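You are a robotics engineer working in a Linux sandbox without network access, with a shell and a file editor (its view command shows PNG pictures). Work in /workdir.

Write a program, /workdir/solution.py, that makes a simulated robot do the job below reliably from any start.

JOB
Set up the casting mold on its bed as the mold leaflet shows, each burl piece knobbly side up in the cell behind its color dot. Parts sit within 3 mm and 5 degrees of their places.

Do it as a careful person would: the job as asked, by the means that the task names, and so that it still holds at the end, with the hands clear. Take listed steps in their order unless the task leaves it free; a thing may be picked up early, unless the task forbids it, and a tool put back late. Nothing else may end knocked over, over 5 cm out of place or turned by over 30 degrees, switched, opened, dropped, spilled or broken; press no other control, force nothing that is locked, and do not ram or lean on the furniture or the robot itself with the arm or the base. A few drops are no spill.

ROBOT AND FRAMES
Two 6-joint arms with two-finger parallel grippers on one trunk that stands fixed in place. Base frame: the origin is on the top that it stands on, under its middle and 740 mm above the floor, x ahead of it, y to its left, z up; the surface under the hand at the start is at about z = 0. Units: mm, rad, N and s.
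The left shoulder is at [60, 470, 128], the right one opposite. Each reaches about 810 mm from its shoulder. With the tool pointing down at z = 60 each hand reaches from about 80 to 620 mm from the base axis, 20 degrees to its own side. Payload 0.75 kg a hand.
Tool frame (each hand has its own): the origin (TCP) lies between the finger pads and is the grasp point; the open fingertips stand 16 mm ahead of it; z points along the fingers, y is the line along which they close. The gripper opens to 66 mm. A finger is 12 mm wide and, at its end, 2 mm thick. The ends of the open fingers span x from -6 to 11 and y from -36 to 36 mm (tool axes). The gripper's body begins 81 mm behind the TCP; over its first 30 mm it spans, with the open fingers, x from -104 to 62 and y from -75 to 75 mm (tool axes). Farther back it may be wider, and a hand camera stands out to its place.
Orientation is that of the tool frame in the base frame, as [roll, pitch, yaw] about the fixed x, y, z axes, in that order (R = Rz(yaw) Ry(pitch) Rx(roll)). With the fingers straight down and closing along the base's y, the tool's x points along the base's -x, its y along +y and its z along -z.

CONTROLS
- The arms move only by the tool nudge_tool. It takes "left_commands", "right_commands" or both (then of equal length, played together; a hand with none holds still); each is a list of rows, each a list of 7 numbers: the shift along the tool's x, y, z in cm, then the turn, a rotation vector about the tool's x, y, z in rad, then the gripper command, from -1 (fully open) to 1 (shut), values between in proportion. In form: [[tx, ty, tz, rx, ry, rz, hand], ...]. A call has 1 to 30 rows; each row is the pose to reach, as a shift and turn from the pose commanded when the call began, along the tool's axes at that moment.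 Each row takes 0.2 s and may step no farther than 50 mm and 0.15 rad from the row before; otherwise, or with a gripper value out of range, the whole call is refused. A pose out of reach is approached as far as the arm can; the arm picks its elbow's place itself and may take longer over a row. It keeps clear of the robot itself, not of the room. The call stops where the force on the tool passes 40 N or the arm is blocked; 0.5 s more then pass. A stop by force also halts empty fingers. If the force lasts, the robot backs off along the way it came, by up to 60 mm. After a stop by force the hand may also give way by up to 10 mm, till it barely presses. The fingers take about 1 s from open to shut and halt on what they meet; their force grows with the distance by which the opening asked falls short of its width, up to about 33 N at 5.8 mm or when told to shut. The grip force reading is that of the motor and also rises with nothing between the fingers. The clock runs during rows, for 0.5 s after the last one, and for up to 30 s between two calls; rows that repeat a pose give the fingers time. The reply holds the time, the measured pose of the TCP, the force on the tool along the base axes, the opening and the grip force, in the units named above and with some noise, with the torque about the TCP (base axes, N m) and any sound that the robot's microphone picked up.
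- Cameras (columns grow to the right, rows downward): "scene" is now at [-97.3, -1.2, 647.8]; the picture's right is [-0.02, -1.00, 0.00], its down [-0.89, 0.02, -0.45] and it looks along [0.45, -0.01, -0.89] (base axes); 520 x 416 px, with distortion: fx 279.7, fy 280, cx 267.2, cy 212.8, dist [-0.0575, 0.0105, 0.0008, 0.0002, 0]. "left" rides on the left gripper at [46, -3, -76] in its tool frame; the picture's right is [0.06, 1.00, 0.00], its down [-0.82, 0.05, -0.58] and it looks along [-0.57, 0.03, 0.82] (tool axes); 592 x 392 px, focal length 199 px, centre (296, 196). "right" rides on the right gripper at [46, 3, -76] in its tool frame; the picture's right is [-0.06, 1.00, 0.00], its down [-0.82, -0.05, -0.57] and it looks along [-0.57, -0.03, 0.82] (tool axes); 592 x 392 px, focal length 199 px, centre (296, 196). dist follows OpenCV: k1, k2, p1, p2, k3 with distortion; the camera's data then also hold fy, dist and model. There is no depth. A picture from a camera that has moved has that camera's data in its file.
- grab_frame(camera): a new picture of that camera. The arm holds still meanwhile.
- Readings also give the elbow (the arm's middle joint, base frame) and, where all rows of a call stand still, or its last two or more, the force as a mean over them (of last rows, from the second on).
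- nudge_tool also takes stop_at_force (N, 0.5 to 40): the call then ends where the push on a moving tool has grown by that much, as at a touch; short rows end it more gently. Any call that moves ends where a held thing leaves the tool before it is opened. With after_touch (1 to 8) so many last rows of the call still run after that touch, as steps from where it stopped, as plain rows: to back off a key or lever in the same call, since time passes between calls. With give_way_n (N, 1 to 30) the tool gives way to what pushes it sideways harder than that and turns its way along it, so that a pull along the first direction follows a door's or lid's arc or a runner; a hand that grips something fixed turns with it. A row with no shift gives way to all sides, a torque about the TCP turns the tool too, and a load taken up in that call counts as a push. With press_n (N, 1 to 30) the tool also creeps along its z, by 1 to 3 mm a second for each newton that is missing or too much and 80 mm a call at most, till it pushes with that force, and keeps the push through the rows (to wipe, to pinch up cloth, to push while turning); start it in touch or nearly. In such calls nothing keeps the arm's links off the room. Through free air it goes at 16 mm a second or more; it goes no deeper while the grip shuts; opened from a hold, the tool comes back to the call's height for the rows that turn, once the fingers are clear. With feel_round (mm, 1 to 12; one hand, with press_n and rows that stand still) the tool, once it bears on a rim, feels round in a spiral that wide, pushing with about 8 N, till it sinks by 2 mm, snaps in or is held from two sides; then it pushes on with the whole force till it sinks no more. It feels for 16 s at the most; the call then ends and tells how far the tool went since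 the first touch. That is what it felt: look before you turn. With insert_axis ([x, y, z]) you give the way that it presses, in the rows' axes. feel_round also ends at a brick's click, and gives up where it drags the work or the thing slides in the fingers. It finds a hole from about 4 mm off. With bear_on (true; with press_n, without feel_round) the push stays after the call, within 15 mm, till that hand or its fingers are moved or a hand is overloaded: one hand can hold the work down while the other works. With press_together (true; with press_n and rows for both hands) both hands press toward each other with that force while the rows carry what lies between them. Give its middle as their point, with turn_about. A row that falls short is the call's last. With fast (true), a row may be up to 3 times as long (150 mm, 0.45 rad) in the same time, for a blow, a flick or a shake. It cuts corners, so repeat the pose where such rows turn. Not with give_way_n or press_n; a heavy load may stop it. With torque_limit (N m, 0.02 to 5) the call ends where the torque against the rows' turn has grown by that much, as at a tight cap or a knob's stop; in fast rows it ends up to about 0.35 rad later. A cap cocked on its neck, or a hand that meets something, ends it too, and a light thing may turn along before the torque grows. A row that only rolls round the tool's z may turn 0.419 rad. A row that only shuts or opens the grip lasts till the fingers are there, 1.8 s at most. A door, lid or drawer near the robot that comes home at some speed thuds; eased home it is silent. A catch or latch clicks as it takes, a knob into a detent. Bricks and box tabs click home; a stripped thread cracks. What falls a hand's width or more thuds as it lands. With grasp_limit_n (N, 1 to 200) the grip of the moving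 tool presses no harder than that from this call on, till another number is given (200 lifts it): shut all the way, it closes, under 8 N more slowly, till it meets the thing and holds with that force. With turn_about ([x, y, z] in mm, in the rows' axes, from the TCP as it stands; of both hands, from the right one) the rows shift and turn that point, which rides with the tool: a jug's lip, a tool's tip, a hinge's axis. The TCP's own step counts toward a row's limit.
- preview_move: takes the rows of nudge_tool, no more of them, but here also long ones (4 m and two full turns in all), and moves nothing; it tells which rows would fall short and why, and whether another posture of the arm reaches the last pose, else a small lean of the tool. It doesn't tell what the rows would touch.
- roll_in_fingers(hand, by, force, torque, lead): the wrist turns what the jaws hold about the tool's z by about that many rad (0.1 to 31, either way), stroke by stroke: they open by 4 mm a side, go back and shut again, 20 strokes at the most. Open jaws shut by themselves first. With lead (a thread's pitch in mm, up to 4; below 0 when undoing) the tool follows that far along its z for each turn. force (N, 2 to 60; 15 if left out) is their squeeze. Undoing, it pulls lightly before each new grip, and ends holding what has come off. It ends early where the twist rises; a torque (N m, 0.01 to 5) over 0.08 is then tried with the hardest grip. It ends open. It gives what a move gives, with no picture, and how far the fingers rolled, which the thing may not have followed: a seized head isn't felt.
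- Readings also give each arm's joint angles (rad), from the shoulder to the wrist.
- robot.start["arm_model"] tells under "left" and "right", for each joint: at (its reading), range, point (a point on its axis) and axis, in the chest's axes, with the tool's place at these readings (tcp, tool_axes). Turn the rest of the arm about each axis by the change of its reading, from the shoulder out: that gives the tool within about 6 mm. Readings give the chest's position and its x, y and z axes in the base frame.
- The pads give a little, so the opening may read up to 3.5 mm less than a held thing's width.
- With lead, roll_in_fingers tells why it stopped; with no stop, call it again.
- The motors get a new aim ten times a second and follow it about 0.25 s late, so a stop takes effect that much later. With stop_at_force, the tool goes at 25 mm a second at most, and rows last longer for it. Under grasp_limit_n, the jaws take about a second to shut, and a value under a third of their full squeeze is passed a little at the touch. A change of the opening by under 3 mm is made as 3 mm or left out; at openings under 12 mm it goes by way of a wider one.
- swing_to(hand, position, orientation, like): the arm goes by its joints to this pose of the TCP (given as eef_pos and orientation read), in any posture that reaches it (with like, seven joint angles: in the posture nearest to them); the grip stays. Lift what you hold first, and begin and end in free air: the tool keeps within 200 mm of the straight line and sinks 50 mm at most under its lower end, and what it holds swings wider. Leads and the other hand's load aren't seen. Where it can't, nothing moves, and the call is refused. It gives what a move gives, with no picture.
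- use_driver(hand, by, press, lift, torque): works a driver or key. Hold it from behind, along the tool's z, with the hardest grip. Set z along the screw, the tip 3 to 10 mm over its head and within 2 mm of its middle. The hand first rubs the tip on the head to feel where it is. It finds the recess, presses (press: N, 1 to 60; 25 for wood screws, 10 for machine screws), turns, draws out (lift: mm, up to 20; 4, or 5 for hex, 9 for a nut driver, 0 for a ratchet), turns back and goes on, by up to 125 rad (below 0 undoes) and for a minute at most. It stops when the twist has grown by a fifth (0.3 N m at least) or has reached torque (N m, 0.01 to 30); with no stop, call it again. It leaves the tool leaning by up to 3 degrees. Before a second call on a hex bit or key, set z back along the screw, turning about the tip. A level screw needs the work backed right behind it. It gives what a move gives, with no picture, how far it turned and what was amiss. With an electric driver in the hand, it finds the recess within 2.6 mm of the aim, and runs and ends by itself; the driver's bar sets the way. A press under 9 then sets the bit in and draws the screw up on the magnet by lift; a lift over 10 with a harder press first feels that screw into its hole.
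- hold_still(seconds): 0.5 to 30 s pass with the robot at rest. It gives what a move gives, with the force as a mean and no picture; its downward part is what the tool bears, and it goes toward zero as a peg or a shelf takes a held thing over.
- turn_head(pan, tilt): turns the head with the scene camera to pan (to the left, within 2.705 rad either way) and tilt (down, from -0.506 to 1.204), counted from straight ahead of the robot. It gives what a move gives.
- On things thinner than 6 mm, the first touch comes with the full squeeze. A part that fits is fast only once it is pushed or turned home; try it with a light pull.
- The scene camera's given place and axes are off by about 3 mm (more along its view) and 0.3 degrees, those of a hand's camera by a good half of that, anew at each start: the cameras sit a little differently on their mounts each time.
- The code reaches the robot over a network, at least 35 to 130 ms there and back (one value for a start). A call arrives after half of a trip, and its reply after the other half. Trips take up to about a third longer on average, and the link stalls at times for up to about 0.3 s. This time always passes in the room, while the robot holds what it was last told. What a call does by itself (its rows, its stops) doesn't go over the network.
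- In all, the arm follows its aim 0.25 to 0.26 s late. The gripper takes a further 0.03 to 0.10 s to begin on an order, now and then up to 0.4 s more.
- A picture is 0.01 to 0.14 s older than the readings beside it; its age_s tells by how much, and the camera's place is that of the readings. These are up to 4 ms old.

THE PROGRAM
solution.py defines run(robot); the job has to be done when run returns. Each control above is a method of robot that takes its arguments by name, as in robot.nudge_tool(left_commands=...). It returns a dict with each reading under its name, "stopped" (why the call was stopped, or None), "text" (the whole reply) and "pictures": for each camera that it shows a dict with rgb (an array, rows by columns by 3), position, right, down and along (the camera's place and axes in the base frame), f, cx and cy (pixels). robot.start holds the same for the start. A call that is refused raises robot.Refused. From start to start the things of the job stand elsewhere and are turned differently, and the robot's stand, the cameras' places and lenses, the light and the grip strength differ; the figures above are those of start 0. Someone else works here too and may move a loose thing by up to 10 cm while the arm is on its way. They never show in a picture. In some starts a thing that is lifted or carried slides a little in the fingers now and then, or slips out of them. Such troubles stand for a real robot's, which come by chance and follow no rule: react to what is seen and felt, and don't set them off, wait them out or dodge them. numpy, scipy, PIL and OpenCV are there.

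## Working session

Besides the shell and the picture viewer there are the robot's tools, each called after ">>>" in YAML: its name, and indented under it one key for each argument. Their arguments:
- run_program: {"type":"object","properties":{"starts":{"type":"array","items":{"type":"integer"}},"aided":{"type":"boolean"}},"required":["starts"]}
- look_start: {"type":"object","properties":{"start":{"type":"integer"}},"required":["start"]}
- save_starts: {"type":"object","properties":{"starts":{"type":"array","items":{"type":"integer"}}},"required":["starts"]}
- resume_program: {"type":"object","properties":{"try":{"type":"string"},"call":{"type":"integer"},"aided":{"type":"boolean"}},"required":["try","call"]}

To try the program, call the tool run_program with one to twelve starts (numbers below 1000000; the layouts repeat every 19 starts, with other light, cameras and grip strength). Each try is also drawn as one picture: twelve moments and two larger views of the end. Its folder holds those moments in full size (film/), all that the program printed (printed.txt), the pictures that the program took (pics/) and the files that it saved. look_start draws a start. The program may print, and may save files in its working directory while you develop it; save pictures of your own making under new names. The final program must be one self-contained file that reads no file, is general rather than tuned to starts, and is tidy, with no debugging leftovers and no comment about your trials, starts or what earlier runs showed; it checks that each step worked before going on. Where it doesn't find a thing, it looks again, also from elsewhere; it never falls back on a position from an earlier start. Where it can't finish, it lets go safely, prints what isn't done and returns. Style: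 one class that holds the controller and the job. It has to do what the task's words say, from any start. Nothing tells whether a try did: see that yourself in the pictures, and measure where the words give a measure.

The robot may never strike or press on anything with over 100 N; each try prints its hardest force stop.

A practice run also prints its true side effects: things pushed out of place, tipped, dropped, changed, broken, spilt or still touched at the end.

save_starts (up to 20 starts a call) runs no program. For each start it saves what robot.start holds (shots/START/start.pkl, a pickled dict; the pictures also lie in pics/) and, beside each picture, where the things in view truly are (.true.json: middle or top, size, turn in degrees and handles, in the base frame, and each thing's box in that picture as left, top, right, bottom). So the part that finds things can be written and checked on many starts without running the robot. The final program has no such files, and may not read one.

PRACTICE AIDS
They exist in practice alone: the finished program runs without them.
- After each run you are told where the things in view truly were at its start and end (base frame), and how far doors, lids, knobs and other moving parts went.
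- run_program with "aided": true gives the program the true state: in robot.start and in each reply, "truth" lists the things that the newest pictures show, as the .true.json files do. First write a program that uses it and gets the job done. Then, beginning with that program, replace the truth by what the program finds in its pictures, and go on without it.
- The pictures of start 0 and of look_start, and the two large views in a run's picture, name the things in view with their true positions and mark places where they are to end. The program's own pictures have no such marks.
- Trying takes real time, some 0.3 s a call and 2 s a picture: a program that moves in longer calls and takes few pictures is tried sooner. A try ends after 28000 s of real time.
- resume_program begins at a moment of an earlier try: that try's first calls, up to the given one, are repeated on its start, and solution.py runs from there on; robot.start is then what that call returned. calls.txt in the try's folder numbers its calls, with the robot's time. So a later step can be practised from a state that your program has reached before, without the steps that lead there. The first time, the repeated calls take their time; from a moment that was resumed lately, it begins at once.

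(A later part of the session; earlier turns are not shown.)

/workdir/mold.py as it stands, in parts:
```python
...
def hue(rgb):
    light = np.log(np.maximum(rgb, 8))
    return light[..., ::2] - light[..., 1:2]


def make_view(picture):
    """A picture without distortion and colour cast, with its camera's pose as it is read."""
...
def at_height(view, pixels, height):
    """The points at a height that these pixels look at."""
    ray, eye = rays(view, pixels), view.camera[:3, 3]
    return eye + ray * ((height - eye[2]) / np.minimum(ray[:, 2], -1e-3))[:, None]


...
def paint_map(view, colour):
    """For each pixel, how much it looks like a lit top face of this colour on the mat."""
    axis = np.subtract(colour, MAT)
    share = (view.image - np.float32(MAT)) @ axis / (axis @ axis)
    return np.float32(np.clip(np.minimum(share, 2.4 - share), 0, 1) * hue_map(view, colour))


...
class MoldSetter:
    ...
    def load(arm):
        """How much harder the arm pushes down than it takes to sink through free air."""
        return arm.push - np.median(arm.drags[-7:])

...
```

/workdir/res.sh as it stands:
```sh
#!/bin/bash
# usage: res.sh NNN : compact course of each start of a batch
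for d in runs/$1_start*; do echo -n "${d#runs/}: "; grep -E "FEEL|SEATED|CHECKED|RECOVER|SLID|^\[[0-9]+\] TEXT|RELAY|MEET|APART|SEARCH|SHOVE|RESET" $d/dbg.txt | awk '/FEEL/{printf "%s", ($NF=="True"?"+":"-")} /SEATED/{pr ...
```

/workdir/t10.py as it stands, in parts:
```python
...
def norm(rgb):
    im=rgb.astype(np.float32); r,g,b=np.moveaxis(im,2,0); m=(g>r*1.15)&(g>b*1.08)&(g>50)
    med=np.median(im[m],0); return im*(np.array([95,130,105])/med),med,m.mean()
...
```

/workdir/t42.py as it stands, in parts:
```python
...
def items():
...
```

>>> run_program:
  starts: [112,113,114,115,116,117,118,119,120,121,122,123]

```text
start 112: the program ran to its end; ended at 1387 s after 867 calls; force stops 0; side effects: none; picture: runs/047_start112/film.png
truly, at the start (base frame, mm): slotted side wall middle [288.0, 138.0, 23.0], turned 2.0 degrees; red clamp yoke middle [363.0, 232.0, 20.0], turned 29.0 degrees; slotted side wall middle [162.0, 22.0, 23.0], turned 38.0 degrees; red clamp yoke middle [423.0, 55.0, 20.0], turned 176.0 degrees; white mold divider middle [282.0, -289.0, 25.0], turned -110.0 degrees; white mold divider middle [266.0, -330.0, 25.0], turned -110.0 degrees; white mold divider middle [251.0, -371.0, 25.0], turned -110.0 degrees; white mold divider middle [236.0, -412.0, 25.0], turned -110.0 degrees; blue burl piece middle [417.0, -321.0, 17.0], turned 83.0 degrees; orange burl piece middle [470.0, -371.0, 17.0], turned -94.0 degrees; purple burl piece middle [449.0, -216.0, 17.0], turned -124.0 degrees; divider holder middle [259.0, -351.0, 8.0], turned -110.0 degrees; mold leaflet middle [600.0, -93.0, 133.0], turned -89.0 degrees; white oil strainer middle [303.0, 390.0, 21.0], turned -90.0 degrees
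truly, at the end (base frame, mm): slotted side wall middle [351.0, -99.0, 31.0], turned 90.0 degrees; red clamp yoke middle [310.0, -26.0, 47.0], turned -90.0 degrees; slotted side wall middle [269.0, -99.0, 31.0], turned -90.0 degrees; red clamp yoke middle [310.0, -172.0, 47.0], turned 90.0 degrees; white mold divider middle [310.0, -118.0, 34.0], turned 90.0 degrees; white mold divider middle [310.0, -80.0, 34.0], turned 90.0 degrees; white mold divider middle [311.0, -156.0, 34.0], turned 90.0 degrees; white mold divider middle [310.0, -42.0, 34.0], turned 90.0 degrees; blue burl piece middle [309.0, -61.0, 31.0], turned -90.0 degrees; orange burl piece middle [311.0, -98.0, 31.0], turned 90.0 degrees; purple burl piece middle [310.0, -136.0, 31.0], turned -91.0 degrees; small steel washer middle [245.0, 515.0, 21.0], turned -90.0 degrees; small steel washer middle [245.0, 455.0, 21.0], turned -90.0 degrees; short green vane middle [303.0, 480.0, 20.0], turned 0.0 degrees; short green vane middle [303.0, 520.0, 20.0], turned 0.0 degrees; pump parts board middle [275.0, 495.0, 12.0], turned -90.0 degrees
The mold is set up.
cpu 37 calls 867

start 113: the program ran to its end; ended at 1601 s after 975 calls; force stops 0; side effects: none; picture: runs/047_start113/film.png
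truly, at the start (base frame, mm): slotted side wall middle [62.0, 205.0, 23.0], turned 105.0 degrees; red clamp yoke middle [299.0, 423.0, 20.0], turned 95.0 degrees; slotted side wall middle [322.0, 328.0, 23.0], turned -9.0 degrees; red clamp yoke middle [195.0, 238.0, 20.0], turned 157.0 degrees; white mold divider middle [229.0, -145.0, 25.0], turned -103.0 degrees; white mold divider middle [219.0, -188.0, 25.0], turned -103.0 degrees; white mold divider middle [209.0, -231.0, 25.0], turned -103.0 degrees; white mold divider middle [200.0, -273.0, 25.0], turned -103.0 degrees; blue burl piece middle [362.0, -204.0, 17.0], turned 9.0 degrees; orange burl piece middle [359.0, -300.0, 17.0], turned 56.0 degrees; purple burl piece middle [314.0, -89.0, 17.0], turned -69.0 degrees; mold leaflet middle [510.0, -1.0, 133.0], turned -89.0 degrees; divider holder middle [214.0, -209.0, 8.0], turned -103.0 degrees
truly, at the end (base frame, mm): slotted side wall middle [301.0, 51.0, 31.0], turned 90.0 degrees; red clamp yoke middle [260.0, -23.0, 47.0], turned -89.0 degrees; slotted side wall middle [219.0, 50.0, 31.0], turned -90.0 degrees; red clamp yoke middle [259.0, 124.0, 47.0], turned 90.0 degrees; white mold divider middle [260.0, -7.0, 34.0], turned 90.0 degrees; white mold divider middle [260.0, 108.0, 34.0], turned -90.0 degrees; white mold divider middle [260.0, 70.0, 34.0], turned 90.0 degrees; white mold divider middle [260.0, 31.0, 34.0], turned 90.0 degrees; blue burl piece middle [261.0, 89.0, 31.0], turned 90.0 degrees; orange burl piece middle [260.0, 52.0, 31.0], turned -91.0 degrees; purple burl piece middle [259.0, 11.0, 31.0], turned -90.0 degrees; white oil strainer middle [253.0, 540.0, 21.0], turned -90.0 degrees; red exhaust valve middle [253.0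, 585.0, 17.0], turned -90.0 degrees; small steel washer middle [195.0, 605.0, 21.0], turned -90.0 degrees; short green vane middle [253.0, 630.0, 20.0], turned 0.0 degrees; flat middle plate middle [364.0, 575.0, 15.0], turned -90.0 degrees
Trouble: the left arm stopped: stopped in row 7 (left hand): the held thing left the tool; the commanded pose is now the measured one
The mold is set up.
cpu 43 calls 975

start 114: the program ran to its end; ended at 1518 s after 941 calls; force stops 0; side effects: none; picture: runs/047_start114/film.png
truly, at the start (base frame, mm): slotted side wall middle [106.0, 113.0, 23.0], turned -127.0 degrees; red clamp yoke middle [502.0, 302.0, 20.0], turned 133.0 degrees; slotted side wall middle [214.0, 269.0, 23.0], turned -102.0 degrees; red clamp yoke middle [349.0, 245.0, 20.0], turned -125.0 degrees; white mold divider middle [179.0, -144.0, 25.0], turned -62.0 degrees; white mold divider middle [200.0, -183.0, 25.0], turned -62.0 degrees; white mold divider middle [221.0, -222.0, 25.0], turned -62.0 degrees; white mold divider middle [242.0, -260.0, 25.0], turned -62.0 degrees; blue burl piece middle [429.0, -136.0, 17.0], turned -101.0 degrees; orange burl piece middle [423.0, -270.0, 17.0], turned -146.0 degrees; purple burl piece middle [417.0, 51.0, 17.0], turned -141.0 degrees; divider holder middle [211.0, -202.0, 8.0], turned -62.0 degrees; mold leaflet middle [593.0, -27.0, 133.0], turned -90.0 degrees; white oil strainer middle [303.0, 540.0, 21.0], turned -90.0 degrees
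truly, at the end (base frame, mm): slotted side wall middle [269.0, 51.0, 31.0], turned -90.0 degrees; red clamp yoke middle [309.0, -22.0, 47.0], turned 90.0 degrees; slotted side wall middle [351.0, 51.0, 31.0], turned 90.0 degrees; red clamp yoke middle [309.0, 124.0, 47.0], turned -90.0 degrees; white mold divider middle [310.0, -6.0, 34.0], turned 90.0 degrees; white mold divider middle [310.0, 31.0, 34.0], turned -90.0 degrees; white mold divider middle [310.0, 107.0, 34.0], turned 90.0 degrees; white mold divider middle [310.0, 69.0, 34.0], turned 90.0 degrees; blue burl piece middle [310.0, 88.0, 31.0], turned 94.0 degrees; orange burl piece middle [309.0, 49.0, 31.0], turned -89.0 degrees; purple burl piece middle [311.0, 13.0, 31.0], turned -91.0 degrees; white oil strainer middle [303.0, 540.0, 21.0], turned -90.0 degrees; small steel washer middle [245.0, 605.0, 21.0], turned -90.0 degrees; red exhaust valve middle [303.0, 585.0, 17.0], turned -90.0 degrees; short green vane middle [303.0, 630.0, 20.0], turned 0.0 degrees; pump parts board middle [275.0, 645.0, 12.0], turned -90.0 degrees
The mold is set up.
cpu 40 calls 941

start 115: the program ran to its end; ended at 1578 s after 1018 calls; force stops 0; side effects: none; picture: runs/047_start115/film.png
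truly, at the start (base frame, mm): slotted side wall middle [228.0, 264.0, 23.0], turned -44.0 degrees; red clamp yoke middle [539.0, 343.0, 20.0], turned 159.0 degrees; slotted side wall middle [360.0, 315.0, 23.0], turned 93.0 degrees; red clamp yoke middle [384.0, 149.0, 20.0], turned -156.0 degrees; white mold divider middle [117.0, -165.0, 25.0], turned -58.0 degrees; white mold divider middle [140.0, -203.0, 25.0], turned -58.0 degrees; white mold divider middle [164.0, -240.0, 25.0], turned -58.0 degrees; white mold divider middle [187.0, -277.0, 25.0], turned -58.0 degrees; blue burl piece middle [294.0, -294.0, 17.0], turned 34.0 degrees; orange burl piece middle [377.0, -269.0, 17.0], turned 174.0 degrees; purple burl piece middle [343.0, -177.0, 17.0], turned -148.0 degrees; mold leaflet middle [583.0, -41.0, 133.0], turned -87.0 degrees; divider holder middle [152.0, -221.0, 8.0], turned -58.0 degrees; white oil strainer middle [303.0, 490.0, 21.0], turned -90.0 degrees
truly, at the end (base frame, mm): slotted side wall middle [351.0, 1.0, 31.0], turned 90.0 degrees; red clamp yoke middle [310.0, -73.0, 47.0], turned -90.0 degrees; slotted side wall middle [269.0, 1.0, 31.0], turned -90.0 degrees; red clamp yoke middle [310.0, 73.0, 47.0], turned -90.0 degrees; white mold divider middle [310.0, -19.0, 34.0], turned 90.0 degrees; white mold divider middle [309.0, -56.0, 34.0], turned 90.0 degrees; white mold divider middle [309.0, 57.0, 34.0], turned 90.0 degrees; white mold divider middle [309.0, 19.0, 34.0], turned 90.0 degrees; blue burl piece middle [311.0, 39.0, 31.0], turned 90.0 degrees; orange burl piece middle [309.0, -1.0, 31.0], turned 88.0 degrees; purple burl piece middle [310.0, -38.0, 31.0], turned 87.0 degrees; white oil strainer middle [303.0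, 490.0, 21.0], turned -90.0 degrees; red exhaust valve middle [303.0, 535.0, 17.0], turned -90.0 degrees; short green vane middle [303.0, 580.0, 20.0], turned 0.0 degrees; pump parts board middle [275.0, 595.0, 12.0], turned -90.0 degrees; short green vane middle [303.0, 620.0, 20.0], turned 0.0 degrees
The mold is set up.
cpu 37 calls 1018

start 116: the program ran to its end; ended at 1539 s after 929 calls; force stops 0; side effects: none; picture: runs/047_start116/film.png
truly, at the start (base frame, mm): slotted side wall middle [144.0, 266.0, 23.0], turned -154.0 degrees; red clamp yoke middle [313.0, 278.0, 20.0], turned -22.0 degrees; slotted side wall middle [143.0, 122.0, 23.0], turned 52.0 degrees; red clamp yoke middle [519.0, 361.0, 20.0], turned 98.0 degrees; white mold divider middle [249.0, -150.0, 25.0], turned -101.0 degrees; white mold divider middle [241.0, -193.0, 25.0], turned -101.0 degrees; white mold divider middle [232.0, -237.0, 25.0], turned -101.0 degrees; white mold divider middle [223.0, -280.0, 25.0], turned -101.0 degrees; blue burl piece middle [452.0, -198.0, 17.0], turned -103.0 degrees; orange burl piece middle [349.0, -212.0, 17.0], turned 85.0 degrees; purple burl piece middle [346.0, -141.0, 17.0], turned -89.0 degrees; divider holder middle [236.0, -215.0, 8.0], turned -101.0 degrees; mold leaflet middle [589.0, 65.0, 133.0], turned -87.0 degrees
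truly, at the end (base frame, mm): slotted side wall middle [351.0, 51.0, 31.0], turned 90.0 degrees; red clamp yoke middle [309.0, 124.0, 47.0], turned -90.0 degrees; slotted side wall middle [269.0, 51.0, 31.0], turned -90.0 degrees; red clamp yoke middle [309.0, -22.0, 47.0], turned 90.0 degrees; white mold divider middle [309.0, 69.0, 34.0], turned -90.0 degrees; white mold divider middle [309.0, 107.0, 34.0], turned 90.0 degrees; white mold divider middle [310.0, -7.0, 34.0], turned -90.0 degrees; white mold divider middle [309.0, 32.0, 34.0], turned 90.0 degrees; blue burl piece middle [310.0, 90.0, 31.0], turned 90.0 degrees; orange burl piece middle [310.0, 49.0, 31.0], turned 90.0 degrees; purple burl piece middle [311.0, 11.0, 31.0], turned -90.0 degrees; white oil strainer middle [303.0, 540.0, 21.0], turned -90.0 degrees; small steel washer middle [245.0, 605.0, 21.0], turned -90.0 degrees; red exhaust valve middle [303.0, 585.0, 17.0], turned -90.0 degrees; short green vane middle [303.0, 630.0, 20.0], turned 0.0 degrees; small steel washer middle [245.0, 665.0, 21.0], turned -90.0 degrees
The mold is set up.
cpu 40 calls 929

start 117: the program ran to its end; ended at 1894 s after 1117 calls; force stops 0; side effects: none; picture: runs/047_start117/film.png
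truly, at the start (base frame, mm): slotted side wall middle [443.0, 374.0, 23.0], turned -177.0 degrees; red clamp yoke middle [451.0, 270.0, 20.0], turned 128.0 degrees; slotted side wall middle [284.0, 268.0, 23.0], turned -72.0 degrees; red clamp yoke middle [394.0, 182.0, 20.0], turned 102.0 degrees; white mold divider middle [241.0, -157.0, 25.0], turned -86.0 degrees; white mold divider middle [245.0, -201.0, 25.0], turned -86.0 degrees; white mold divider middle [248.0, -245.0, 25.0], turned -86.0 degrees; white mold divider middle [251.0, -289.0, 25.0], turned -86.0 degrees; blue burl piece middle [337.0, -175.0, 17.0], turned 144.0 degrees; orange burl piece middle [459.0, -294.0, 17.0], turned 150.0 degrees; purple burl piece middle [417.0, -52.0, 17.0], turned -26.0 degrees; divider holder middle [246.0, -223.0, 8.0], turned -86.0 degrees; mold leaflet middle [580.0, -8.0, 133.0], turned -93.0 degrees; white oil strainer middle [303.0, 540.0, 21.0], turned -90.0 degrees
truly, at the end (base frame, mm): slotted side wall middle [269.0, 51.0, 31.0], turned -90.0 degrees; red clamp yoke middle [309.0, 124.0, 47.0], turned -90.0 degrees; slotted side wall middle [351.0, 50.0, 31.0], turned 90.0 degrees; red clamp yoke middle [309.0, -22.0, 47.0], turned -91.0 degrees; white mold divider middle [309.0, -6.0, 34.0], turned 90.0 degrees; white mold divider middle [309.0, 31.0, 34.0], turned 90.0 degrees; white mold divider middle [309.0, 107.0, 34.0], turned 90.0 degrees; white mold divider middle [309.0, 69.0, 34.0], turned 90.0 degrees; blue burl piece middle [311.0, 90.0, 31.0], turned 90.0 degrees; orange burl piece middle [309.0, 51.0, 31.0], turned 89.0 degrees; purple burl piece middle [309.0, 13.0, 31.0], turned -90.0 degrees; white oil strainer middle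 [303.0, 540.0, 21.0], turned -90.0 degrees; small steel washer middle [245.0, 605.0, 21.0], turned -90.0 degrees; red exhaust valve middle [303.0, 585.0, 17.0], turned -90.0 degrees; short green vane middle [303.0, 630.0, 20.0], turned 0.0 degrees; pump parts board middle [275.0, 645.0, 12.0], turned -90.0 degrees
Trouble: the right arm stopped: stopped in row 7 (right hand): the held thing left the tool; the commanded pose is now the measured one
The mold is set up.
cpu 53 calls 1117

start 118: the program ran to its end; ended at 125 s after 146 calls; force stops 0; side effects: none; picture: runs/047_start118/film.png
truly, at the start (base frame, mm): slotted side wall middle [257.0, 218.0, 23.0], turned -79.0 degrees; red clamp yoke middle [487.0, 367.0, 20.0], turned -46.0 degrees; slotted side wall middle [139.0, 72.0, 23.0], turned -109.0 degrees; red clamp yoke middle [384.0, 81.0, 20.0], turned 159.0 degrees; white mold divider middle [102.0, -56.0, 25.0], turned -87.0 degrees; white mold divider middle [105.0, -100.0, 25.0], turned -87.0 degrees; white mold divider middle [107.0, -144.0, 25.0], turned -87.0 degrees; white mold divider middle [110.0, -188.0, 25.0], turned -87.0 degrees; blue burl piece middle [402.0, -266.0, 17.0], turned -87.0 degrees; orange burl piece middle [210.0, -369.0, 17.0], turned 146.0 degrees; purple burl piece middle [360.0, -114.0, 17.0], turned 143.0 degrees; mold leaflet middle [523.0, 66.0, 133.0], turned -90.0 degrees; divider holder middle [106.0, -122.0, 8.0], turned -87.0 degrees
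truly, at the end (base frame, mm): slotted side wall middle [257.0, 218.0, 23.0], turned -79.0 degrees; red clamp yoke middle [487.0, 367.0, 20.0], turned -46.0 degrees; slotted side wall middle [139.0, 72.0, 23.0], turned -109.0 degrees; red clamp yoke middle [384.0, 81.0, 20.0], turned 159.0 degrees; white mold divider middle [102.0, -56.0, 25.0], turned -87.0 degrees; white mold divider middle [105.0, -100.0, 25.0], turned -87.0 degrees; white mold divider middle [107.0, -144.0, 25.0], turned -87.0 degrees; white mold divider middle [110.0, -188.0, 25.0], turned -87.0 degrees; blue burl piece middle [402.0, -266.0, 17.0], turned -87.0 degrees; orange burl piece middle [210.0, -369.0, 17.0], turned 146.0 degrees; purple burl piece middle [360.0, -114.0, 17.0], turned 143.0 degrees; white oil strainer middle [253.0, 490.0, 21.0], turned -90.0 degrees; pump parts board middle [225.0, 595.0, 12.0], turned -90.0 degrees; flat middle plate middle [364.0, 525.0, 15.0], turned -90.0 degrees; plate rest middle [360.0, 525.0, 6.0], turned -90.0 degrees; red rim gasket middle [260.0, -740.0, 5.0], turned -90.0 degrees
Trouble: the bed is not in sight
Trouble: the bed is not in sight
Trouble: the bed is not in sight
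Trouble: the bed is not in sight
Trouble: the bed is not in sight
Trouble: the bed is not in sight
Trouble: the bed is not in sight
Trouble: the bed is not in sight
Trouble: the bed is not in sight
Trouble: the bed is not in sight
Trouble: the bed is not in sight
Trouble: the bed is not in sight
Trouble: the bed is not in sight
Trouble: the bed is not in sight
Trouble: the bed is not in sight
Trouble: the bed is not in sight
Trouble: the bed is not in sight
Trouble: the bed is not in sight
Trouble: the bed is not in sight
Trouble: the bed is not in sight
Trouble: the bed is not in sight
Trouble: the bed is not in sight
Trouble: the bed is not in sight
Trouble: the bed is not in sight
Not done: the whole mold
cpu 8 calls 146

start 119: the program ran to its end; ended at 1653 s after 1017 calls; force stops 0; side effects: none; picture: runs/047_start119/film.png
truly, at the start (base frame, mm): slotted side wall middle [221.0, 323.0, 23.0], turned -88.0 degrees; red clamp yoke middle [312.0, 347.0, 20.0], turned 136.0 degrees; slotted side wall middle [157.0, 208.0, 23.0], turned 90.0 degrees; red clamp yoke middle [283.0, 174.0, 20.0], turned 103.0 degrees; white mold divider middle [145.0, -170.0, 25.0], turned -111.0 degrees; white mold divider middle [130.0, -211.0, 25.0], turned -111.0 degrees; white mold divider middle [114.0, -252.0, 25.0], turned -111.0 degrees; white mold divider middle [98.0, -293.0, 25.0], turned -111.0 degrees; blue burl piece middle [300.0, -275.0, 17.0], turned -68.0 degrees; orange burl piece middle [220.0, -328.0, 17.0], turned 159.0 degrees; purple burl piece middle [278.0, -178.0, 17.0], turned -73.0 degrees; mold leaflet middle [532.0, 5.0, 133.0], turned -81.0 degrees; divider holder middle [122.0, -231.0, 8.0], turned -111.0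 degrees
truly, at the end (base frame, mm): slotted side wall middle [301.0, -1.0, 31.0], turned 90.0 degrees; red clamp yoke middle [259.0, 73.0, 47.0], turned -91.0 degrees; slotted side wall middle [219.0, 1.0, 31.0], turned -90.0 degrees; red clamp yoke middle [259.0, -73.0, 47.0], turned 89.0 degrees; white mold divider middle [259.0, -19.0, 34.0], turned -90.0 degrees; white mold divider middle [260.0, -57.0, 34.0], turned -91.0 degrees; white mold divider middle [259.0, 19.0, 34.0], turned -90.0 degrees; white mold divider middle [259.0, 57.0, 34.0], turned -90.0 degrees; blue burl piece middle [259.0, 37.0, 31.0], turned -88.0 degrees; orange burl piece middle [260.0, -1.0, 31.0], turned -90.0 degrees; purple burl piece middle [260.0, -40.0, 31.0], turned -90.0 degrees; white oil strainer middle [253.0, 490.0, 21.0], turned -90.0 degrees; red exhaust valve middle [253.0, 535.0, 17.0], turned -90.0 degrees; small steel washer middle [195.0, 555.0, 21.0], turned -90.0 degrees; short green vane middle [253.0, 580.0, 20.0], turned 0.0 degrees; pump parts board middle [225.0, 595.0, 12.0], turned -90.0 degrees
Trouble: the right arm stopped: stopped in row 5 (right hand): the held thing left the tool; the commanded pose is now the measured one
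Trouble: the left arm stopped: stopped in row 6 (left hand): the held thing left the tool; the commanded pose is now the measured one
The mold is set up.
cpu 43 calls 1017

start 120: the program ran to its end; ended at 1312 s after 832 calls; force stops 0; side effects: none; picture: runs/047_start120/film.png
truly, at the start (base frame, mm): slotted side wall middle [203.0, 266.0, 23.0], turned -125.0 degrees; red clamp yoke middle [127.0, 93.0, 20.0], turned 66.0 degrees; slotted side wall middle [368.0, 120.0, 23.0], turned -45.0 degrees; red clamp yoke middle [353.0, 382.0, 20.0], turned 131.0 degrees; white mold divider middle [115.0, -188.0, 25.0], turned -56.0 degrees; white mold divider middle [139.0, -225.0, 25.0], turned -56.0 degrees; white mold divider middle [164.0, -262.0, 25.0], turned -56.0 degrees; white mold divider middle [188.0, -298.0, 25.0], turned -56.0 degrees; blue burl piece middle [302.0, -227.0, 17.0], turned -147.0 degrees; orange burl piece middle [229.0, -429.0, 17.0], turned 156.0 degrees; purple burl piece middle [393.0, -88.0, 17.0], turned -58.0 degrees; mold leaflet middle [561.0, 62.0, 133.0], turned -89.0 degrees; divider holder middle [151.0, -243.0, 8.0], turned -56.0 degrees
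truly, at the end (base frame, mm): slotted side wall middle [219.0, 0.0, 31.0], turned -90.0 degrees; red clamp yoke middle [261.0, -73.0, 47.0], turned -89.0 degrees; slotted side wall middle [301.0, 0.0, 31.0], turned 90.0 degrees; red clamp yoke middle [260.0, 73.0, 47.0], turned -90.0 degrees; white mold divider middle [260.0, -57.0, 34.0], turned 90.0 degrees; white mold divider middle [260.0, -19.0, 34.0], turned -90.0 degrees; white mold divider middle [260.0, 19.0, 34.0], turned 90.0 degrees; white mold divider middle [260.0, 57.0, 34.0], turned 90.0 degrees; blue burl piece middle [261.0, 38.0, 31.0], turned -89.0 degrees; orange burl piece middle [260.0, 2.0, 31.0], turned 88.0 degrees; purple burl piece middle [260.0, -37.0, 31.0], turned -90.0 degrees; white oil strainer middle [253.0, 490.0, 21.0], turned -90.0 degrees; red exhaust valve middle [253.0, 535.0, 17.0], turned -90.0 degrees; small steel washer middle [195.0, 555.0, 21.0], turned -90.0 degrees; short green vane middle [253.0, 580.0, 20.0], turned 0.0 degrees; pump parts board middle [225.0, 595.0, 12.0], turned -90.0 degrees
The mold is set up.
cpu 33 calls 832

start 121: the program ran to its end; ended at 1469 s after 902 calls; force stops 0; side effects: none; picture: runs/047_start121/film.png
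truly, at the start (base frame, mm): slotted side wall middle [195.0, -41.0, 23.0], turned 81.0 degrees; red clamp yoke middle [447.0, 259.0, 20.0], turned -104.0 degrees; slotted side wall middle [159.0, 201.0, 23.0], turned 126.0 degrees; red clamp yoke middle [426.0, 129.0, 20.0], turned 148.0 degrees; white mold divider middle [280.0, -262.0, 25.0], turned -118.0 degrees; white mold divider middle [259.0, -301.0, 25.0], turned -118.0 degrees; white mold divider middle [239.0, -340.0, 25.0], turned -118.0 degrees; white mold divider middle [218.0, -379.0, 25.0], turned -118.0 degrees; blue burl piece middle [435.0, -265.0, 17.0], turned 99.0 degrees; orange burl piece middle [457.0, -333.0, 17.0], turned 102.0 degrees; purple burl piece middle [428.0, -209.0, 17.0], turned -65.0 degrees; divider holder middle [249.0, -321.0, 8.0], turned -118.0 degrees; mold leaflet middle [592.0, -31.0, 133.0], turned -90.0 degrees; red rim gasket middle [310.0, -790.0, 5.0], turned -90.0 degrees
truly, at the end (base frame, mm): slotted side wall middle [269.0, -51.0, 31.0], turned -90.0 degrees; red clamp yoke middle [309.0, 22.0, 47.0], turned -90.0 degrees; slotted side wall middle [351.0, -51.0, 31.0], turned 90.0 degrees; red clamp yoke middle [309.0, -124.0, 47.0], turned -90.0 degrees; white mold divider middle [309.0, -108.0, 34.0], turned 90.0 degrees; white mold divider middle [309.0, -70.0, 34.0], turned -90.0 degrees; white mold divider middle [309.0, -32.0, 34.0], turned 90.0 degrees; white mold divider middle [309.0, 6.0, 34.0], turned 90.0 degrees; blue burl piece middle [310.0, -13.0, 31.0], turned 91.0 degrees; orange burl piece middle [311.0, -51.0, 31.0], turned -91.0 degrees; purple burl piece middle [311.0, -88.0, 31.0], turned -91.0 degrees; small steel washer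 middle [245.0, 505.0, 21.0], turned -90.0 degrees; small steel washer middle [245.0, 565.0, 21.0], turned -90.0 degrees; red exhaust valve middle [303.0, 485.0, 17.0], turned -90.0 degrees; short green vane middle [303.0, 530.0, 20.0], turned 0.0 degrees; white oil strainer middle [303.0, 440.0, 21.0], turned -90.0 degrees
The mold is set up.
cpu 41 calls 902

start 122: the program ran to its end; ended at 1641 s after 1029 calls; force stops 0; side effects: none; picture: runs/047_start122/film.png
truly, at the start (base frame, mm): slotted side wall middle [184.0, 54.0, 23.0], turned 77.0 degrees; red clamp yoke middle [491.0, 306.0, 20.0], turned 163.0 degrees; slotted side wall middle [201.0, 290.0, 23.0], turned -88.0 degrees; red clamp yoke middle [378.0, 263.0, 20.0], turned 92.0 degrees; white mold divider middle [191.0, -227.0, 25.0], turned -101.0 degrees; white mold divider middle [183.0, -270.0, 25.0], turned -101.0 degrees; white mold divider middle [174.0, -313.0, 25.0], turned -101.0 degrees; white mold divider middle [166.0, -356.0, 25.0], turned -101.0 degrees; blue burl piece middle [297.0, -304.0, 17.0], turned -53.0 degrees; orange burl piece middle [319.0, -374.0, 17.0], turned -71.0 degrees; purple burl piece middle [388.0, -226.0, 17.0], turned -71.0 degrees; mold leaflet middle [571.0, -50.0, 133.0], turned -89.0 degrees; divider holder middle [178.0, -291.0, 8.0], turned -101.0 degrees
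truly, at the end (base frame, mm): slotted side wall middle [351.0, -49.0, 31.0], turned 90.0 degrees; red clamp yoke middle [310.0, -122.0, 47.0], turned 90.0 degrees; slotted side wall middle [269.0, -49.0, 31.0], turned -90.0 degrees; red clamp yoke middle [310.0, 24.0, 47.0], turned 90.0 degrees; white mold divider middle [311.0, -106.0, 34.0], turned -90.0 degrees; white mold divider middle [310.0, -68.0, 34.0], turned 90.0 degrees; white mold divider middle [310.0, -30.0, 34.0], turned 90.0 degrees; white mold divider middle [310.0, 8.0, 34.0], turned 90.0 degrees; blue burl piece middle [309.0, -13.0, 31.0], turned -90.0 degrees; orange burl piece middle [310.0, -51.0, 31.0], turned -88.0 degrees; purple burl piece middle [310.0, -88.0, 31.0], turned -90.0 degrees; small steel washer middle [245.0, 505.0, 21.0], turned -90.0 degrees; red exhaust valve middle [303.0, 485.0, 17.0], turned -90.0 degrees; small steel washer middle [245.0, 565.0, 21.0], turned -90.0 degrees; short green vane middle [303.0, 530.0, 20.0], turned 0.0 degrees; white oil strainer middle [303.0, 440.0, 21.0], turned -90.0 degrees
The mold is set up.
cpu 43 calls 1029

start 123: the program ran to its end; ended at 1639 s after 1029 calls; force stops 0; side effects: none; picture: runs/047_start123/film.png
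truly, at the start (base frame, mm): slotted side wall middle [132.0, 93.0, 23.0], turned 6.0 degrees; red clamp yoke middle [450.0, 174.0, 20.0], turned -168.0 degrees; slotted side wall middle [328.0, 287.0, 23.0], turned -134.0 degrees; red clamp yoke middle [438.0, -10.0, 20.0], turned 32.0 degrees; white mold divider middle [153.0, -60.0, 25.0], turned -66.0 degrees; white mold divider middle [171.0, -100.0, 25.0], turned -66.0 degrees; white mold divider middle [189.0, -140.0, 25.0], turned -66.0 degrees; white mold divider middle [207.0, -180.0, 25.0], turned -66.0 degrees; blue burl piece middle [316.0, -139.0, 17.0], turned -89.0 degrees; orange burl piece middle [504.0, -229.0, 17.0], turned 141.0 degrees; purple burl piece middle [429.0, -109.0, 17.0], turned 76.0 degrees; divider holder middle [180.0, -120.0, 8.0], turned -66.0 degrees; mold leaflet middle [599.0, 78.0, 133.0], turned -88.0 degrees
truly, at the end (base frame, mm): slotted side wall middle [351.0, 51.0, 31.0], turned 90.0 degrees; red clamp yoke middle [309.0, 124.0, 47.0], turned -90.0 degrees; slotted side wall middle [269.0, 51.0, 31.0], turned -90.0 degrees; red clamp yoke middle [310.0, -23.0, 47.0], turned 90.0 degrees; white mold divider middle [310.0, 107.0, 34.0], turned 90.0 degrees; white mold divider middle [310.0, 31.0, 34.0], turned 90.0 degrees; white mold divider middle [310.0, 69.0, 34.0], turned -90.0 degrees; white mold divider middle [310.0, -6.0, 34.0], turned 90.0 degrees; blue burl piece middle [309.0, 88.0, 31.0], turned -88.0 degrees; orange burl piece middle [309.0, 49.0, 31.0], turned -93.0 degrees; purple burl piece middle [310.0, 13.0, 31.0], turned 90.0 degrees; white oil strainer middle [303.0, 540.0, 21.0], turned -90.0 degrees; small steel washer middle [245.0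, 605.0, 21.0], turned -90.0 degrees; red exhaust valve middle [303.0, 585.0, 17.0], turned -90.0 degrees; short green vane middle [303.0, 630.0, 20.0], turned 0.0 degrees; small steel washer middle [245.0, 665.0, 21.0], turned -90.0 degrees
Trouble: the left arm stopped: stopped in row 7 (left hand): the held thing left the tool; the commanded pose is now the measured one
The mold is set up.
cpu 46 calls 1029
```

```bash
cd /workdir; ./res.sh 047 | cut -c1-200; ls runs/047_start118 runs/047_start118/pics | head -20; python - <<'EOF'
import pickle,cv2,numpy as np,mold as M
start,log=pickle.load(open('runs/047_start118/log.pkl','rb'))
pic=[r for n,kw,r in log if n=='grab_frame'][0]['pictures']['scene']
pickle.dump((start,[r['pictures']['scene'] for n,kw,r in log if n=='grab_frame'][:3]),open('tmp/s118.pkl','wb'))
v=M.make_view(pic)
paint=np.minimum(1.7*M.paint_map(v,M.SLATE),1)
im=np.hstack([pic['rgb'][...,::-1],v.image[...,::-1].clip(0,255).astype(np.uint8),cv2.cvtColor(np.uint8(paint*255),cv2.COLOR_GRAY2BGR)])
cv2.imwrite('tmp/m.png',im)
EOF
```

```text
047_start112: +nw! nw +fw +d3 +d2 +d4 +d1 bb ob down pb +ly +ry 
047_start113: +nw +fw +d4 ~+d3 +d2 down ~+d1 down TR[599] bb reset ob pb +ly +ry 
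047_start114: +nw +fw +d4 +d3 +d2 down +d1 down bb ob pb reset +ly +ry 
047_start115: +nw +fw +d4 ---+~d3 +d2 +d1 bb ob ~pb +ly -~+ry 
047_start116: +nw +fw +d4 +d3 +d2 down +d1 down bb ob pb +ly +ry 
047_start117: +nw +fw +d4 +d3 +d2 down +d1 TR[555] meet down ~bb ob reset reset down pb reset +ly ~+ry ?
047_start118: R[8] R[14] R[20] R[26] R[32] R[38] R[44] R[50] R[56] R[62] R[68] R[74] R[80] R[86] R[92] R[98] R[104] R[110] R[116] R[122] R[128] R[134] R[140] R[146] 
047_start119: +nw +fw ~+d4 +d3 ~+d2 +d1 bb reset TR[628] meet down TR[720] ob pb +ly +ry 
047_start120: +nw ~+fw +d4 +d3 +d2 +d1 bb ob pb ~+ly ~+ry 
047_start121: +nw +fw +d4 +d3 +d2 +d1 bb ob pb +ly down +ry 
047_start122: +fw +nw +d4 +d3 +d2 +d1 bb reset ob! ob reset reset pb reset +ly down +ry 
047_start123: +nw +fw +d4 ~+d1 +d3 +d2 down TR[565] meet down ~bb ob pb reset reset +ly +ry 
runs/047_start118:
calls.txt
dbg.txt
film
film.png
log.pkl
pics
printed.txt
solution.py

runs/047_start118/pics:
000_left.json
000_left.png
000_right.json
000_right.png
000_scene.json
000_scene.png
005_scene.json
005_scene.png
007_scene.json
```

View /workdir/tmp/m.png

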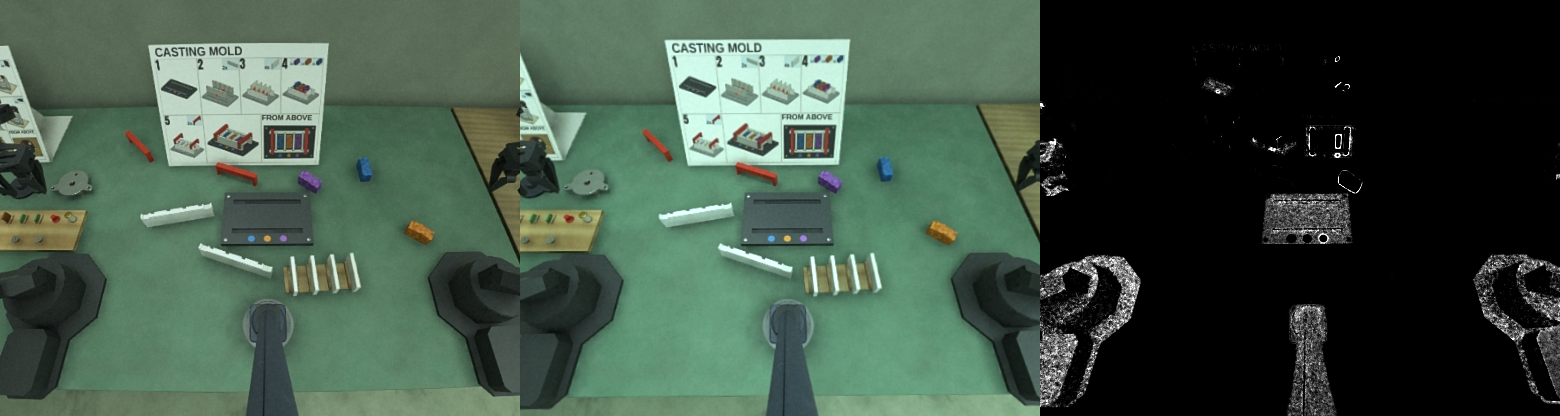

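>>> save_starts:
  starts: [200,201,202,203,204,205,206,207,208,209,210,211,212,213,214,215,216,217,218,118]

```text
shots/200: start.pkl, pics/000_scene.true.json, pics/000_right.true.json, pics/000_left.true.json
shots/201: start.pkl, pics/000_scene.true.json, pics/000_right.true.json, pics/000_left.true.json
shots/202: start.pkl, pics/000_scene.true.json, pics/000_right.true.json, pics/000_left.true.json
shots/203: start.pkl, pics/000_scene.true.json, pics/000_right.true.json, pics/000_left.true.json
shots/204: start.pkl, pics/000_scene.true.json, pics/000_right.true.json, pics/000_left.true.json
shots/205: start.pkl, pics/000_scene.true.json, pics/000_right.true.json, pics/000_left.true.json
shots/206: start.pkl, pics/000_scene.true.json, pics/000_right.true.json, pics/000_left.true.json
shots/207: start.pkl, pics/000_scene.true.json, pics/000_right.true.json, pics/000_left.true.json
shots/208: start.pkl, pics/000_scene.true.json, pics/000_right.true.json, pics/000_left.true.json
shots/209: start.pkl, pics/000_scene.true.json, pics/000_right.true.json, pics/000_left.true.json
shots/210: start.pkl, pics/000_scene.true.json, pics/000_right.true.json, pics/000_left.true.json
shots/211: start.pkl, pics/000_scene.true.json, pics/000_right.true.json, pics/000_left.true.json
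shots/212: start.pkl, pics/000_scene.true.json, pics/000_right.true.json, pics/000_left.true.json
shots/213: start.pkl, pics/000_scene.true.json, pics/000_right.true.json, pics/000_left.true.json
shots/214: start.pkl, pics/000_scene.true.json, pics/000_right.true.json, pics/000_left.true.json
shots/215: start.pkl, pics/000_scene.true.json, pics/000_right.true.json, pics/000_left.true.json
shots/216: start.pkl, pics/000_scene.true.json, pics/000_right.true.json, pics/000_left.true.json
shots/217: start.pkl, pics/000_scene.true.json, pics/000_right.true.json, pics/000_left.true.json
shots/218: start.pkl, pics/000_scene.true.json, pics/000_right.true.json, pics/000_left.true.json
shots/118: start.pkl, pics/000_scene.true.json, pics/000_right.true.json, pics/000_left.true.json
```

```bash
cd /workdir; python - <<'EOF'
import pickle,cv2,numpy as np,mold as M
start,pics=pickle.load(open('tmp/s118.pkl','rb'))
im=pics[0]['rgb'].astype(float)
r,g,b=im.transpose(2,0,1); mat=(g>1.15*r)&(g>1.08*b)&(g>60)
print('median',np.median(im[mat],0),mat.mean(), 'top rows',mat[:100].mean(),'floor',mat[395:].mean())
v=M.make_view(pics[0]).image
for n,(x,y) in dict(mat=(170,300),mat2=(380,230),far=(400,140),bed=(265,212),wall=(430,50),leaf=(300,51),floor=(180,405)).items(): print(n,im[y-3:y+3,x-3:x+3].mean((0,1)).round(),v[y-3:y+3,x-3:x+3].mean((0,1)).round())
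EOF
```

```text
median [ 87. 110.  88.] 0.6939025517751479 top rows 0.8079615384615385 floor 0.8944139194139195
mat [ 91. 129. 101.] [100. 153. 121.]
mat2 [ 83. 120.  93.] [ 90. 141. 110.]
far [ 70. 102.  79.] [ 75. 119.  93.]
bed [67. 78. 75.] [73. 92. 89.]
wall [ 90. 107.  86.] [ 98. 127. 103.]
leaf [183. 204. 188.] [202. 243. 226.]
floor [106. 127. 100.] [114. 148. 117.]
```

>>> save_starts:
  starts: [219,220,221,222,223,224,225,226,227,228,229,230,231,232,233,234,235,236,237,238]

```text
shots/219: start.pkl, pics/000_scene.true.json, pics/000_right.true.json, pics/000_left.true.json
shots/220: start.pkl, pics/000_scene.true.json, pics/000_right.true.json, pics/000_left.true.json
shots/221: start.pkl, pics/000_scene.true.json, pics/000_right.true.json, pics/000_left.true.json
shots/222: start.pkl, pics/000_scene.true.json, pics/000_right.true.json, pics/000_left.true.json
shots/223: start.pkl, pics/000_scene.true.json, pics/000_right.true.json, pics/000_left.true.json
shots/224: start.pkl, pics/000_scene.true.json, pics/000_right.true.json, pics/000_left.true.json
shots/225: start.pkl, pics/000_scene.true.json, pics/000_right.true.json, pics/000_left.true.json
shots/226: start.pkl, pics/000_scene.true.json, pics/000_right.true.json, pics/000_left.true.json
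shots/227: start.pkl, pics/000_scene.true.json, pics/000_right.true.json, pics/000_left.true.json
shots/228: start.pkl, pics/000_scene.true.json, pics/000_right.true.json, pics/000_left.true.json
shots/229: start.pkl, pics/000_scene.true.json, pics/000_right.true.json, pics/000_left.true.json
shots/230: start.pkl, pics/000_scene.true.json, pics/000_right.true.json, pics/000_left.true.json
shots/231: start.pkl, pics/000_scene.true.json, pics/000_right.true.json, pics/000_left.true.json
shots/232: start.pkl, pics/000_scene.true.json, pics/000_right.true.json, pics/000_left.true.json
shots/233: start.pkl, pics/000_scene.true.json, pics/000_right.true.json, pics/000_left.true.json
shots/234: start.pkl, pics/000_scene.true.json, pics/000_right.true.json, pics/000_left.true.json
shots/235: start.pkl, pics/000_scene.true.json, pics/000_right.true.json, pics/000_left.true.json
shots/236: start.pkl, pics/000_scene.true.json, pics/000_right.true.json, pics/000_left.true.json
shots/237: start.pkl, pics/000_scene.true.json, pics/000_right.true.json, pics/000_left.true.json
shots/238: start.pkl, pics/000_scene.true.json, pics/000_right.true.json, pics/000_left.true.json
```

>>> save_starts:
  starts: [239,240,241,242,243,244,245,246,247,248,249,250,251,252,253,254,255,256,257,258]

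```text
shots/239: start.pkl, pics/000_scene.true.json, pics/000_right.true.json, pics/000_left.true.json
shots/240: start.pkl, pics/000_scene.true.json, pics/000_right.true.json, pics/000_left.true.json
shots/241: start.pkl, pics/000_scene.true.json, pics/000_right.true.json, pics/000_left.true.json
shots/242: start.pkl, pics/000_scene.true.json, pics/000_right.true.json, pics/000_left.true.json
shots/243: start.pkl, pics/000_scene.true.json, pics/000_right.true.json, pics/000_left.true.json
shots/244: start.pkl, pics/000_scene.true.json, pics/000_right.true.json, pics/000_left.true.json
shots/245: start.pkl, pics/000_scene.true.json, pics/000_right.true.json, pics/000_left.true.json
shots/246: start.pkl, pics/000_scene.true.json, pics/000_right.true.json, pics/000_left.true.json
shots/247: start.pkl, pics/000_scene.true.json, pics/000_right.true.json, pics/000_left.true.json
shots/248: start.pkl, pics/000_scene.true.json, pics/000_right.true.json, pics/000_left.true.json
shots/249: start.pkl, pics/000_scene.true.json, pics/000_right.true.json, pics/000_left.true.json
shots/250: start.pkl, pics/000_scene.true.json, pics/000_right.true.json, pics/000_left.true.json
shots/251: start.pkl, pics/000_scene.true.json, pics/000_right.true.json, pics/000_left.true.json
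shots/252: start.pkl, pics/000_scene.true.json, pics/000_right.true.json, pics/000_left.true.json
shots/253: start.pkl, pics/000_scene.true.json, pics/000_right.true.json, pics/000_left.true.json
shots/254: start.pkl, pics/000_scene.true.json, pics/000_right.true.json, pics/000_left.true.json
shots/255: start.pkl, pics/000_scene.true.json, pics/000_right.true.json, pics/000_left.true.json
shots/256: start.pkl, pics/000_scene.true.json, pics/000_right.true.json, pics/000_left.true.json
shots/257: start.pkl, pics/000_scene.true.json, pics/000_right.true.json, pics/000_left.true.json
shots/258: start.pkl, pics/000_scene.true.json, pics/000_right.true.json, pics/000_left.true.json
```

>>> save_starts:
  starts: [259,260,261,262,263,264,265,266,267,268,269,270,271,272,273,274,275,276,277,278]

```text
shots/259: start.pkl, pics/000_scene.true.json, pics/000_right.true.json, pics/000_left.true.json
shots/260: start.pkl, pics/000_scene.true.json, pics/000_right.true.json, pics/000_left.true.json
shots/261: start.pkl, pics/000_scene.true.json, pics/000_right.true.json, pics/000_left.true.json
shots/262: start.pkl, pics/000_scene.true.json, pics/000_right.true.json, pics/000_left.true.json
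shots/263: start.pkl, pics/000_scene.true.json, pics/000_right.true.json, pics/000_left.true.json
shots/264: start.pkl, pics/000_scene.true.json, pics/000_right.true.json, pics/000_left.true.json
shots/265: start.pkl, pics/000_scene.true.json, pics/000_right.true.json, pics/000_left.true.json
shots/266: start.pkl, pics/000_scene.true.json, pics/000_right.true.json, pics/000_left.true.json
shots/267: start.pkl, pics/000_scene.true.json, pics/000_right.true.json, pics/000_left.true.json
shots/268: start.pkl, pics/000_scene.true.json, pics/000_right.true.json, pics/000_left.true.json
shots/269: start.pkl, pics/000_scene.true.json, pics/000_right.true.json, pics/000_left.true.json
shots/270: start.pkl, pics/000_scene.true.json, pics/000_right.true.json, pics/000_left.true.json
shots/271: start.pkl, pics/000_scene.true.json, pics/000_right.true.json, pics/000_left.true.json
shots/272: start.pkl, pics/000_scene.true.json, pics/000_right.true.json, pics/000_left.true.json
shots/273: start.pkl, pics/000_scene.true.json, pics/000_right.true.json, pics/000_left.true.json
shots/274: start.pkl, pics/000_scene.true.json, pics/000_right.true.json, pics/000_left.true.json
shots/275: start.pkl, pics/000_scene.true.json, pics/000_right.true.json, pics/000_left.true.json
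shots/276: start.pkl, pics/000_scene.true.json, pics/000_right.true.json, pics/000_left.true.json
shots/277: start.pkl, pics/000_scene.true.json, pics/000_right.true.json, pics/000_left.true.json
shots/278: start.pkl, pics/000_scene.true.json, pics/000_right.true.json, pics/000_left.true.json
```

>>> save_starts:
  starts: [279,280,281,282,283,284,285,286,287,288,289,290,291,292,293,294,295,296,297,298]

```text
shots/279: start.pkl, pics/000_scene.true.json, pics/000_right.true.json, pics/000_left.true.json
shots/280: start.pkl, pics/000_scene.true.json, pics/000_right.true.json, pics/000_left.true.json
shots/281: start.pkl, pics/000_scene.true.json, pics/000_right.true.json, pics/000_left.true.json
shots/282: start.pkl, pics/000_scene.true.json, pics/000_right.true.json, pics/000_left.true.json
shots/283: start.pkl, pics/000_scene.true.json, pics/000_right.true.json, pics/000_left.true.json
shots/284: start.pkl, pics/000_scene.true.json, pics/000_right.true.json, pics/000_left.true.json
shots/285: start.pkl, pics/000_scene.true.json, pics/000_right.true.json, pics/000_left.true.json
shots/286: start.pkl, pics/000_scene.true.json, pics/000_right.true.json, pics/000_left.true.json
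shots/287: start.pkl, pics/000_scene.true.json, pics/000_right.true.json, pics/000_left.true.json
shots/288: start.pkl, pics/000_scene.true.json, pics/000_right.true.json, pics/000_left.true.json
shots/289: start.pkl, pics/000_scene.true.json, pics/000_right.true.json, pics/000_left.true.json
shots/290: start.pkl, pics/000_scene.true.json, pics/000_right.true.json, pics/000_left.true.json
shots/291: start.pkl, pics/000_scene.true.json, pics/000_right.true.json, pics/000_left.true.json
shots/292: start.pkl, pics/000_scene.true.json, pics/000_right.true.json, pics/000_left.true.json
shots/293: start.pkl, pics/000_scene.true.json, pics/000_right.true.json, pics/000_left.true.json
shots/294: start.pkl, pics/000_scene.true.json, pics/000_right.true.json, pics/000_left.true.json
shots/295: start.pkl, pics/000_scene.true.json, pics/000_right.true.json, pics/000_left.true.json
shots/296: start.pkl, pics/000_scene.true.json, pics/000_right.true.json, pics/000_left.true.json
shots/297: start.pkl, pics/000_scene.true.json, pics/000_right.true.json, pics/000_left.true.json
shots/298: start.pkl, pics/000_scene.true.json, pics/000_right.true.json, pics/000_left.true.json
```

```bash
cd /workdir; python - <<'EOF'
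import json
t=json.load(open('shots/200/pics/000_scene.true.json'))
print(type(t), (t if isinstance(t,list) else t.get('things',t))[0] if isinstance(t,list) else list(t)[:5])
for x in (t if isinstance(t,list) else []): print(x['name'],end='; ')
EOF
```

```text
<class 'dict'> ['time_s', 'things']
```

```bash
cd /workdir; cat > t64.py <<'EOF'
"""raw colours of mat / bed / white in the three cameras over many starts"""
import pickle,glob,json,cv2,numpy as np,mold as M
def load(d):
    s=pickle.load(open(d+'/start.pkl','rb')); return s
def raw_view(p):
    v=M.make_view(p); rgb=p['rgb']
    if 'dist' in p: rgb=cv2.undistort(rgb,np.array([[p['f'],0,p['cx']],[0,p['fy'],p['cy']],[0,0,1.]]),np.array(p['dist'],float))
    return v,rgb.astype(float)
if __name__=='__main__':
    print(json.load(open('shots/200/pics/000_scene.true.json'))['things'][0])
    R={c:[] for c in('scene','left','right')}
    for d in sorted(glob.glob('shots/*')):
        s=load(d)
        for c,p in s['pictures'].items():
            v,raw=raw_view(p)
            px=np.indices(v.clear.shape)[::-1].reshape(2,-1).T[::7]; sp=M.at_height(v,px,0)
            col=raw[px[:,1],px[:,0]]; on=(sp[:,0]>60)&(sp[:,0]<450)&(np.abs(sp[:,1])<400)&(col[:,1]>50)
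            gr=-M.hue(col).sum(1); top=on&(gr>np.percentile(gr[on],75)-.12)&(gr<np.percentile(gr[on],75)+.12)
            mat=np.median(col[top],0); old=np.median(v.image[px[top,1],px[top,0]],0)
            R[c].append([int(d[6:]),*mat,*M.hue(mat),*(M.hue(old)-M.hue(np.array(M.MAT))),old[1]/130,top.sum()/on.sum()])
    np.set_printoptions(precision=2,suppress=True,linewidth=200)
    for c,r in R.items():
        r=np.array(r); print(c,'R G B | hue | old error hue, gain | share'); print(np.percentile(r[:,1:],[0,2,10,50,90,98,100],axis=0))
        e=np.linalg.norm(r[:,6:8],axis=1); print(' worst',r[np.argsort(-e)[:6],0],np.sort(e)[::-1][:6])
EOF
python t64.py
```

```text
{'name': 'slotted side wall', 'centre': [138.0, 87.0, 23.0], 'size': [170.0, 12.0, 46.0], 'yaw': -74.0, 'tilt': 0, 'foot_top_z': [0.0, 46.0], 'box': [189, 227, 256, 259]}
scene R G B | hue | old error hue, gain | share
[[ 67.    89.    68.    -0.37  -0.36  -0.07  -0.01   0.93   0.71]
 [ 76.72 102.72  78.36  -0.32  -0.34  -0.04  -0.01   0.96   0.71]
 [ 86.   112.    85.8   -0.3   -0.31  -0.01  -0.     0.98   0.72]
 [ 98.   127.    98.    -0.26  -0.26   0.     0.     1.     0.76]
 [118.   148.2  113.    -0.22  -0.21   0.01   0.01   1.03   0.79]
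 [126.28 161.92 132.2   -0.2   -0.19   0.02   0.01   1.05   0.8 ]
 [149.   182.   142.    -0.17  -0.14   0.02   0.02   1.06   0.81]]
 worst [247. 263. 118. 281. 277. 274.] [0.07 0.05 0.04 0.03 0.03 0.02]
left R G B | hue | old error hue, gain | share
[[ 65.    85.    62.    -0.36  -0.36  -0.04  -0.02   0.92   0.57]
 [ 67.36  87.    65.36  -0.31  -0.34  -0.01  -0.01   0.97   0.58]
 [ 80.   103.8   77.8   -0.29  -0.31  -0.01  -0.01   0.99   0.6 ]
 [104.   134.   102.    -0.25  -0.26   0.     0.     1.01   0.66]
 [119.   153.   120.2   -0.2   -0.21   0.02   0.02   1.07   0.77]
 [150.4  190.12 147.64  -0.18  -0.19   0.02   0.02   1.11   0.96]
 [178.   229.   178.    -0.17  -0.15   0.03   0.03   1.17   0.98]]
 worst [264. 292. 280. 274. 293. 220.] [0.05 0.04 0.03 0.03 0.03 0.03]
right R G B | hue | old error hue, gain | share
[[ 76.   107.    84.    -0.34  -0.4   -0.01  -0.01   0.96   0.43]
 [ 91.36 118.72  90.08  -0.32  -0.33  -0.01  -0.01   0.97   0.51]
 [ 97.8  127.6   98.    -0.29  -0.3   -0.    -0.     0.99   0.55]
 [114.   145.   112.    -0.24  -0.25   0.01   0.01   1.02   0.64]
 [134.   166.4  130.2   -0.21  -0.21   0.02   0.02   1.07   0.7 ]
 [142.64 182.64 140.64  -0.18  -0.18   0.03   0.04   1.12   0.81]
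 [153.   190.   149.    -0.12  -0.15   0.03   0.04   1.15   0.91]]
 worst [207. 276. 277. 291. 267. 222.] [0.05 0.05 0.04 0.04 0.03 0.03]
```

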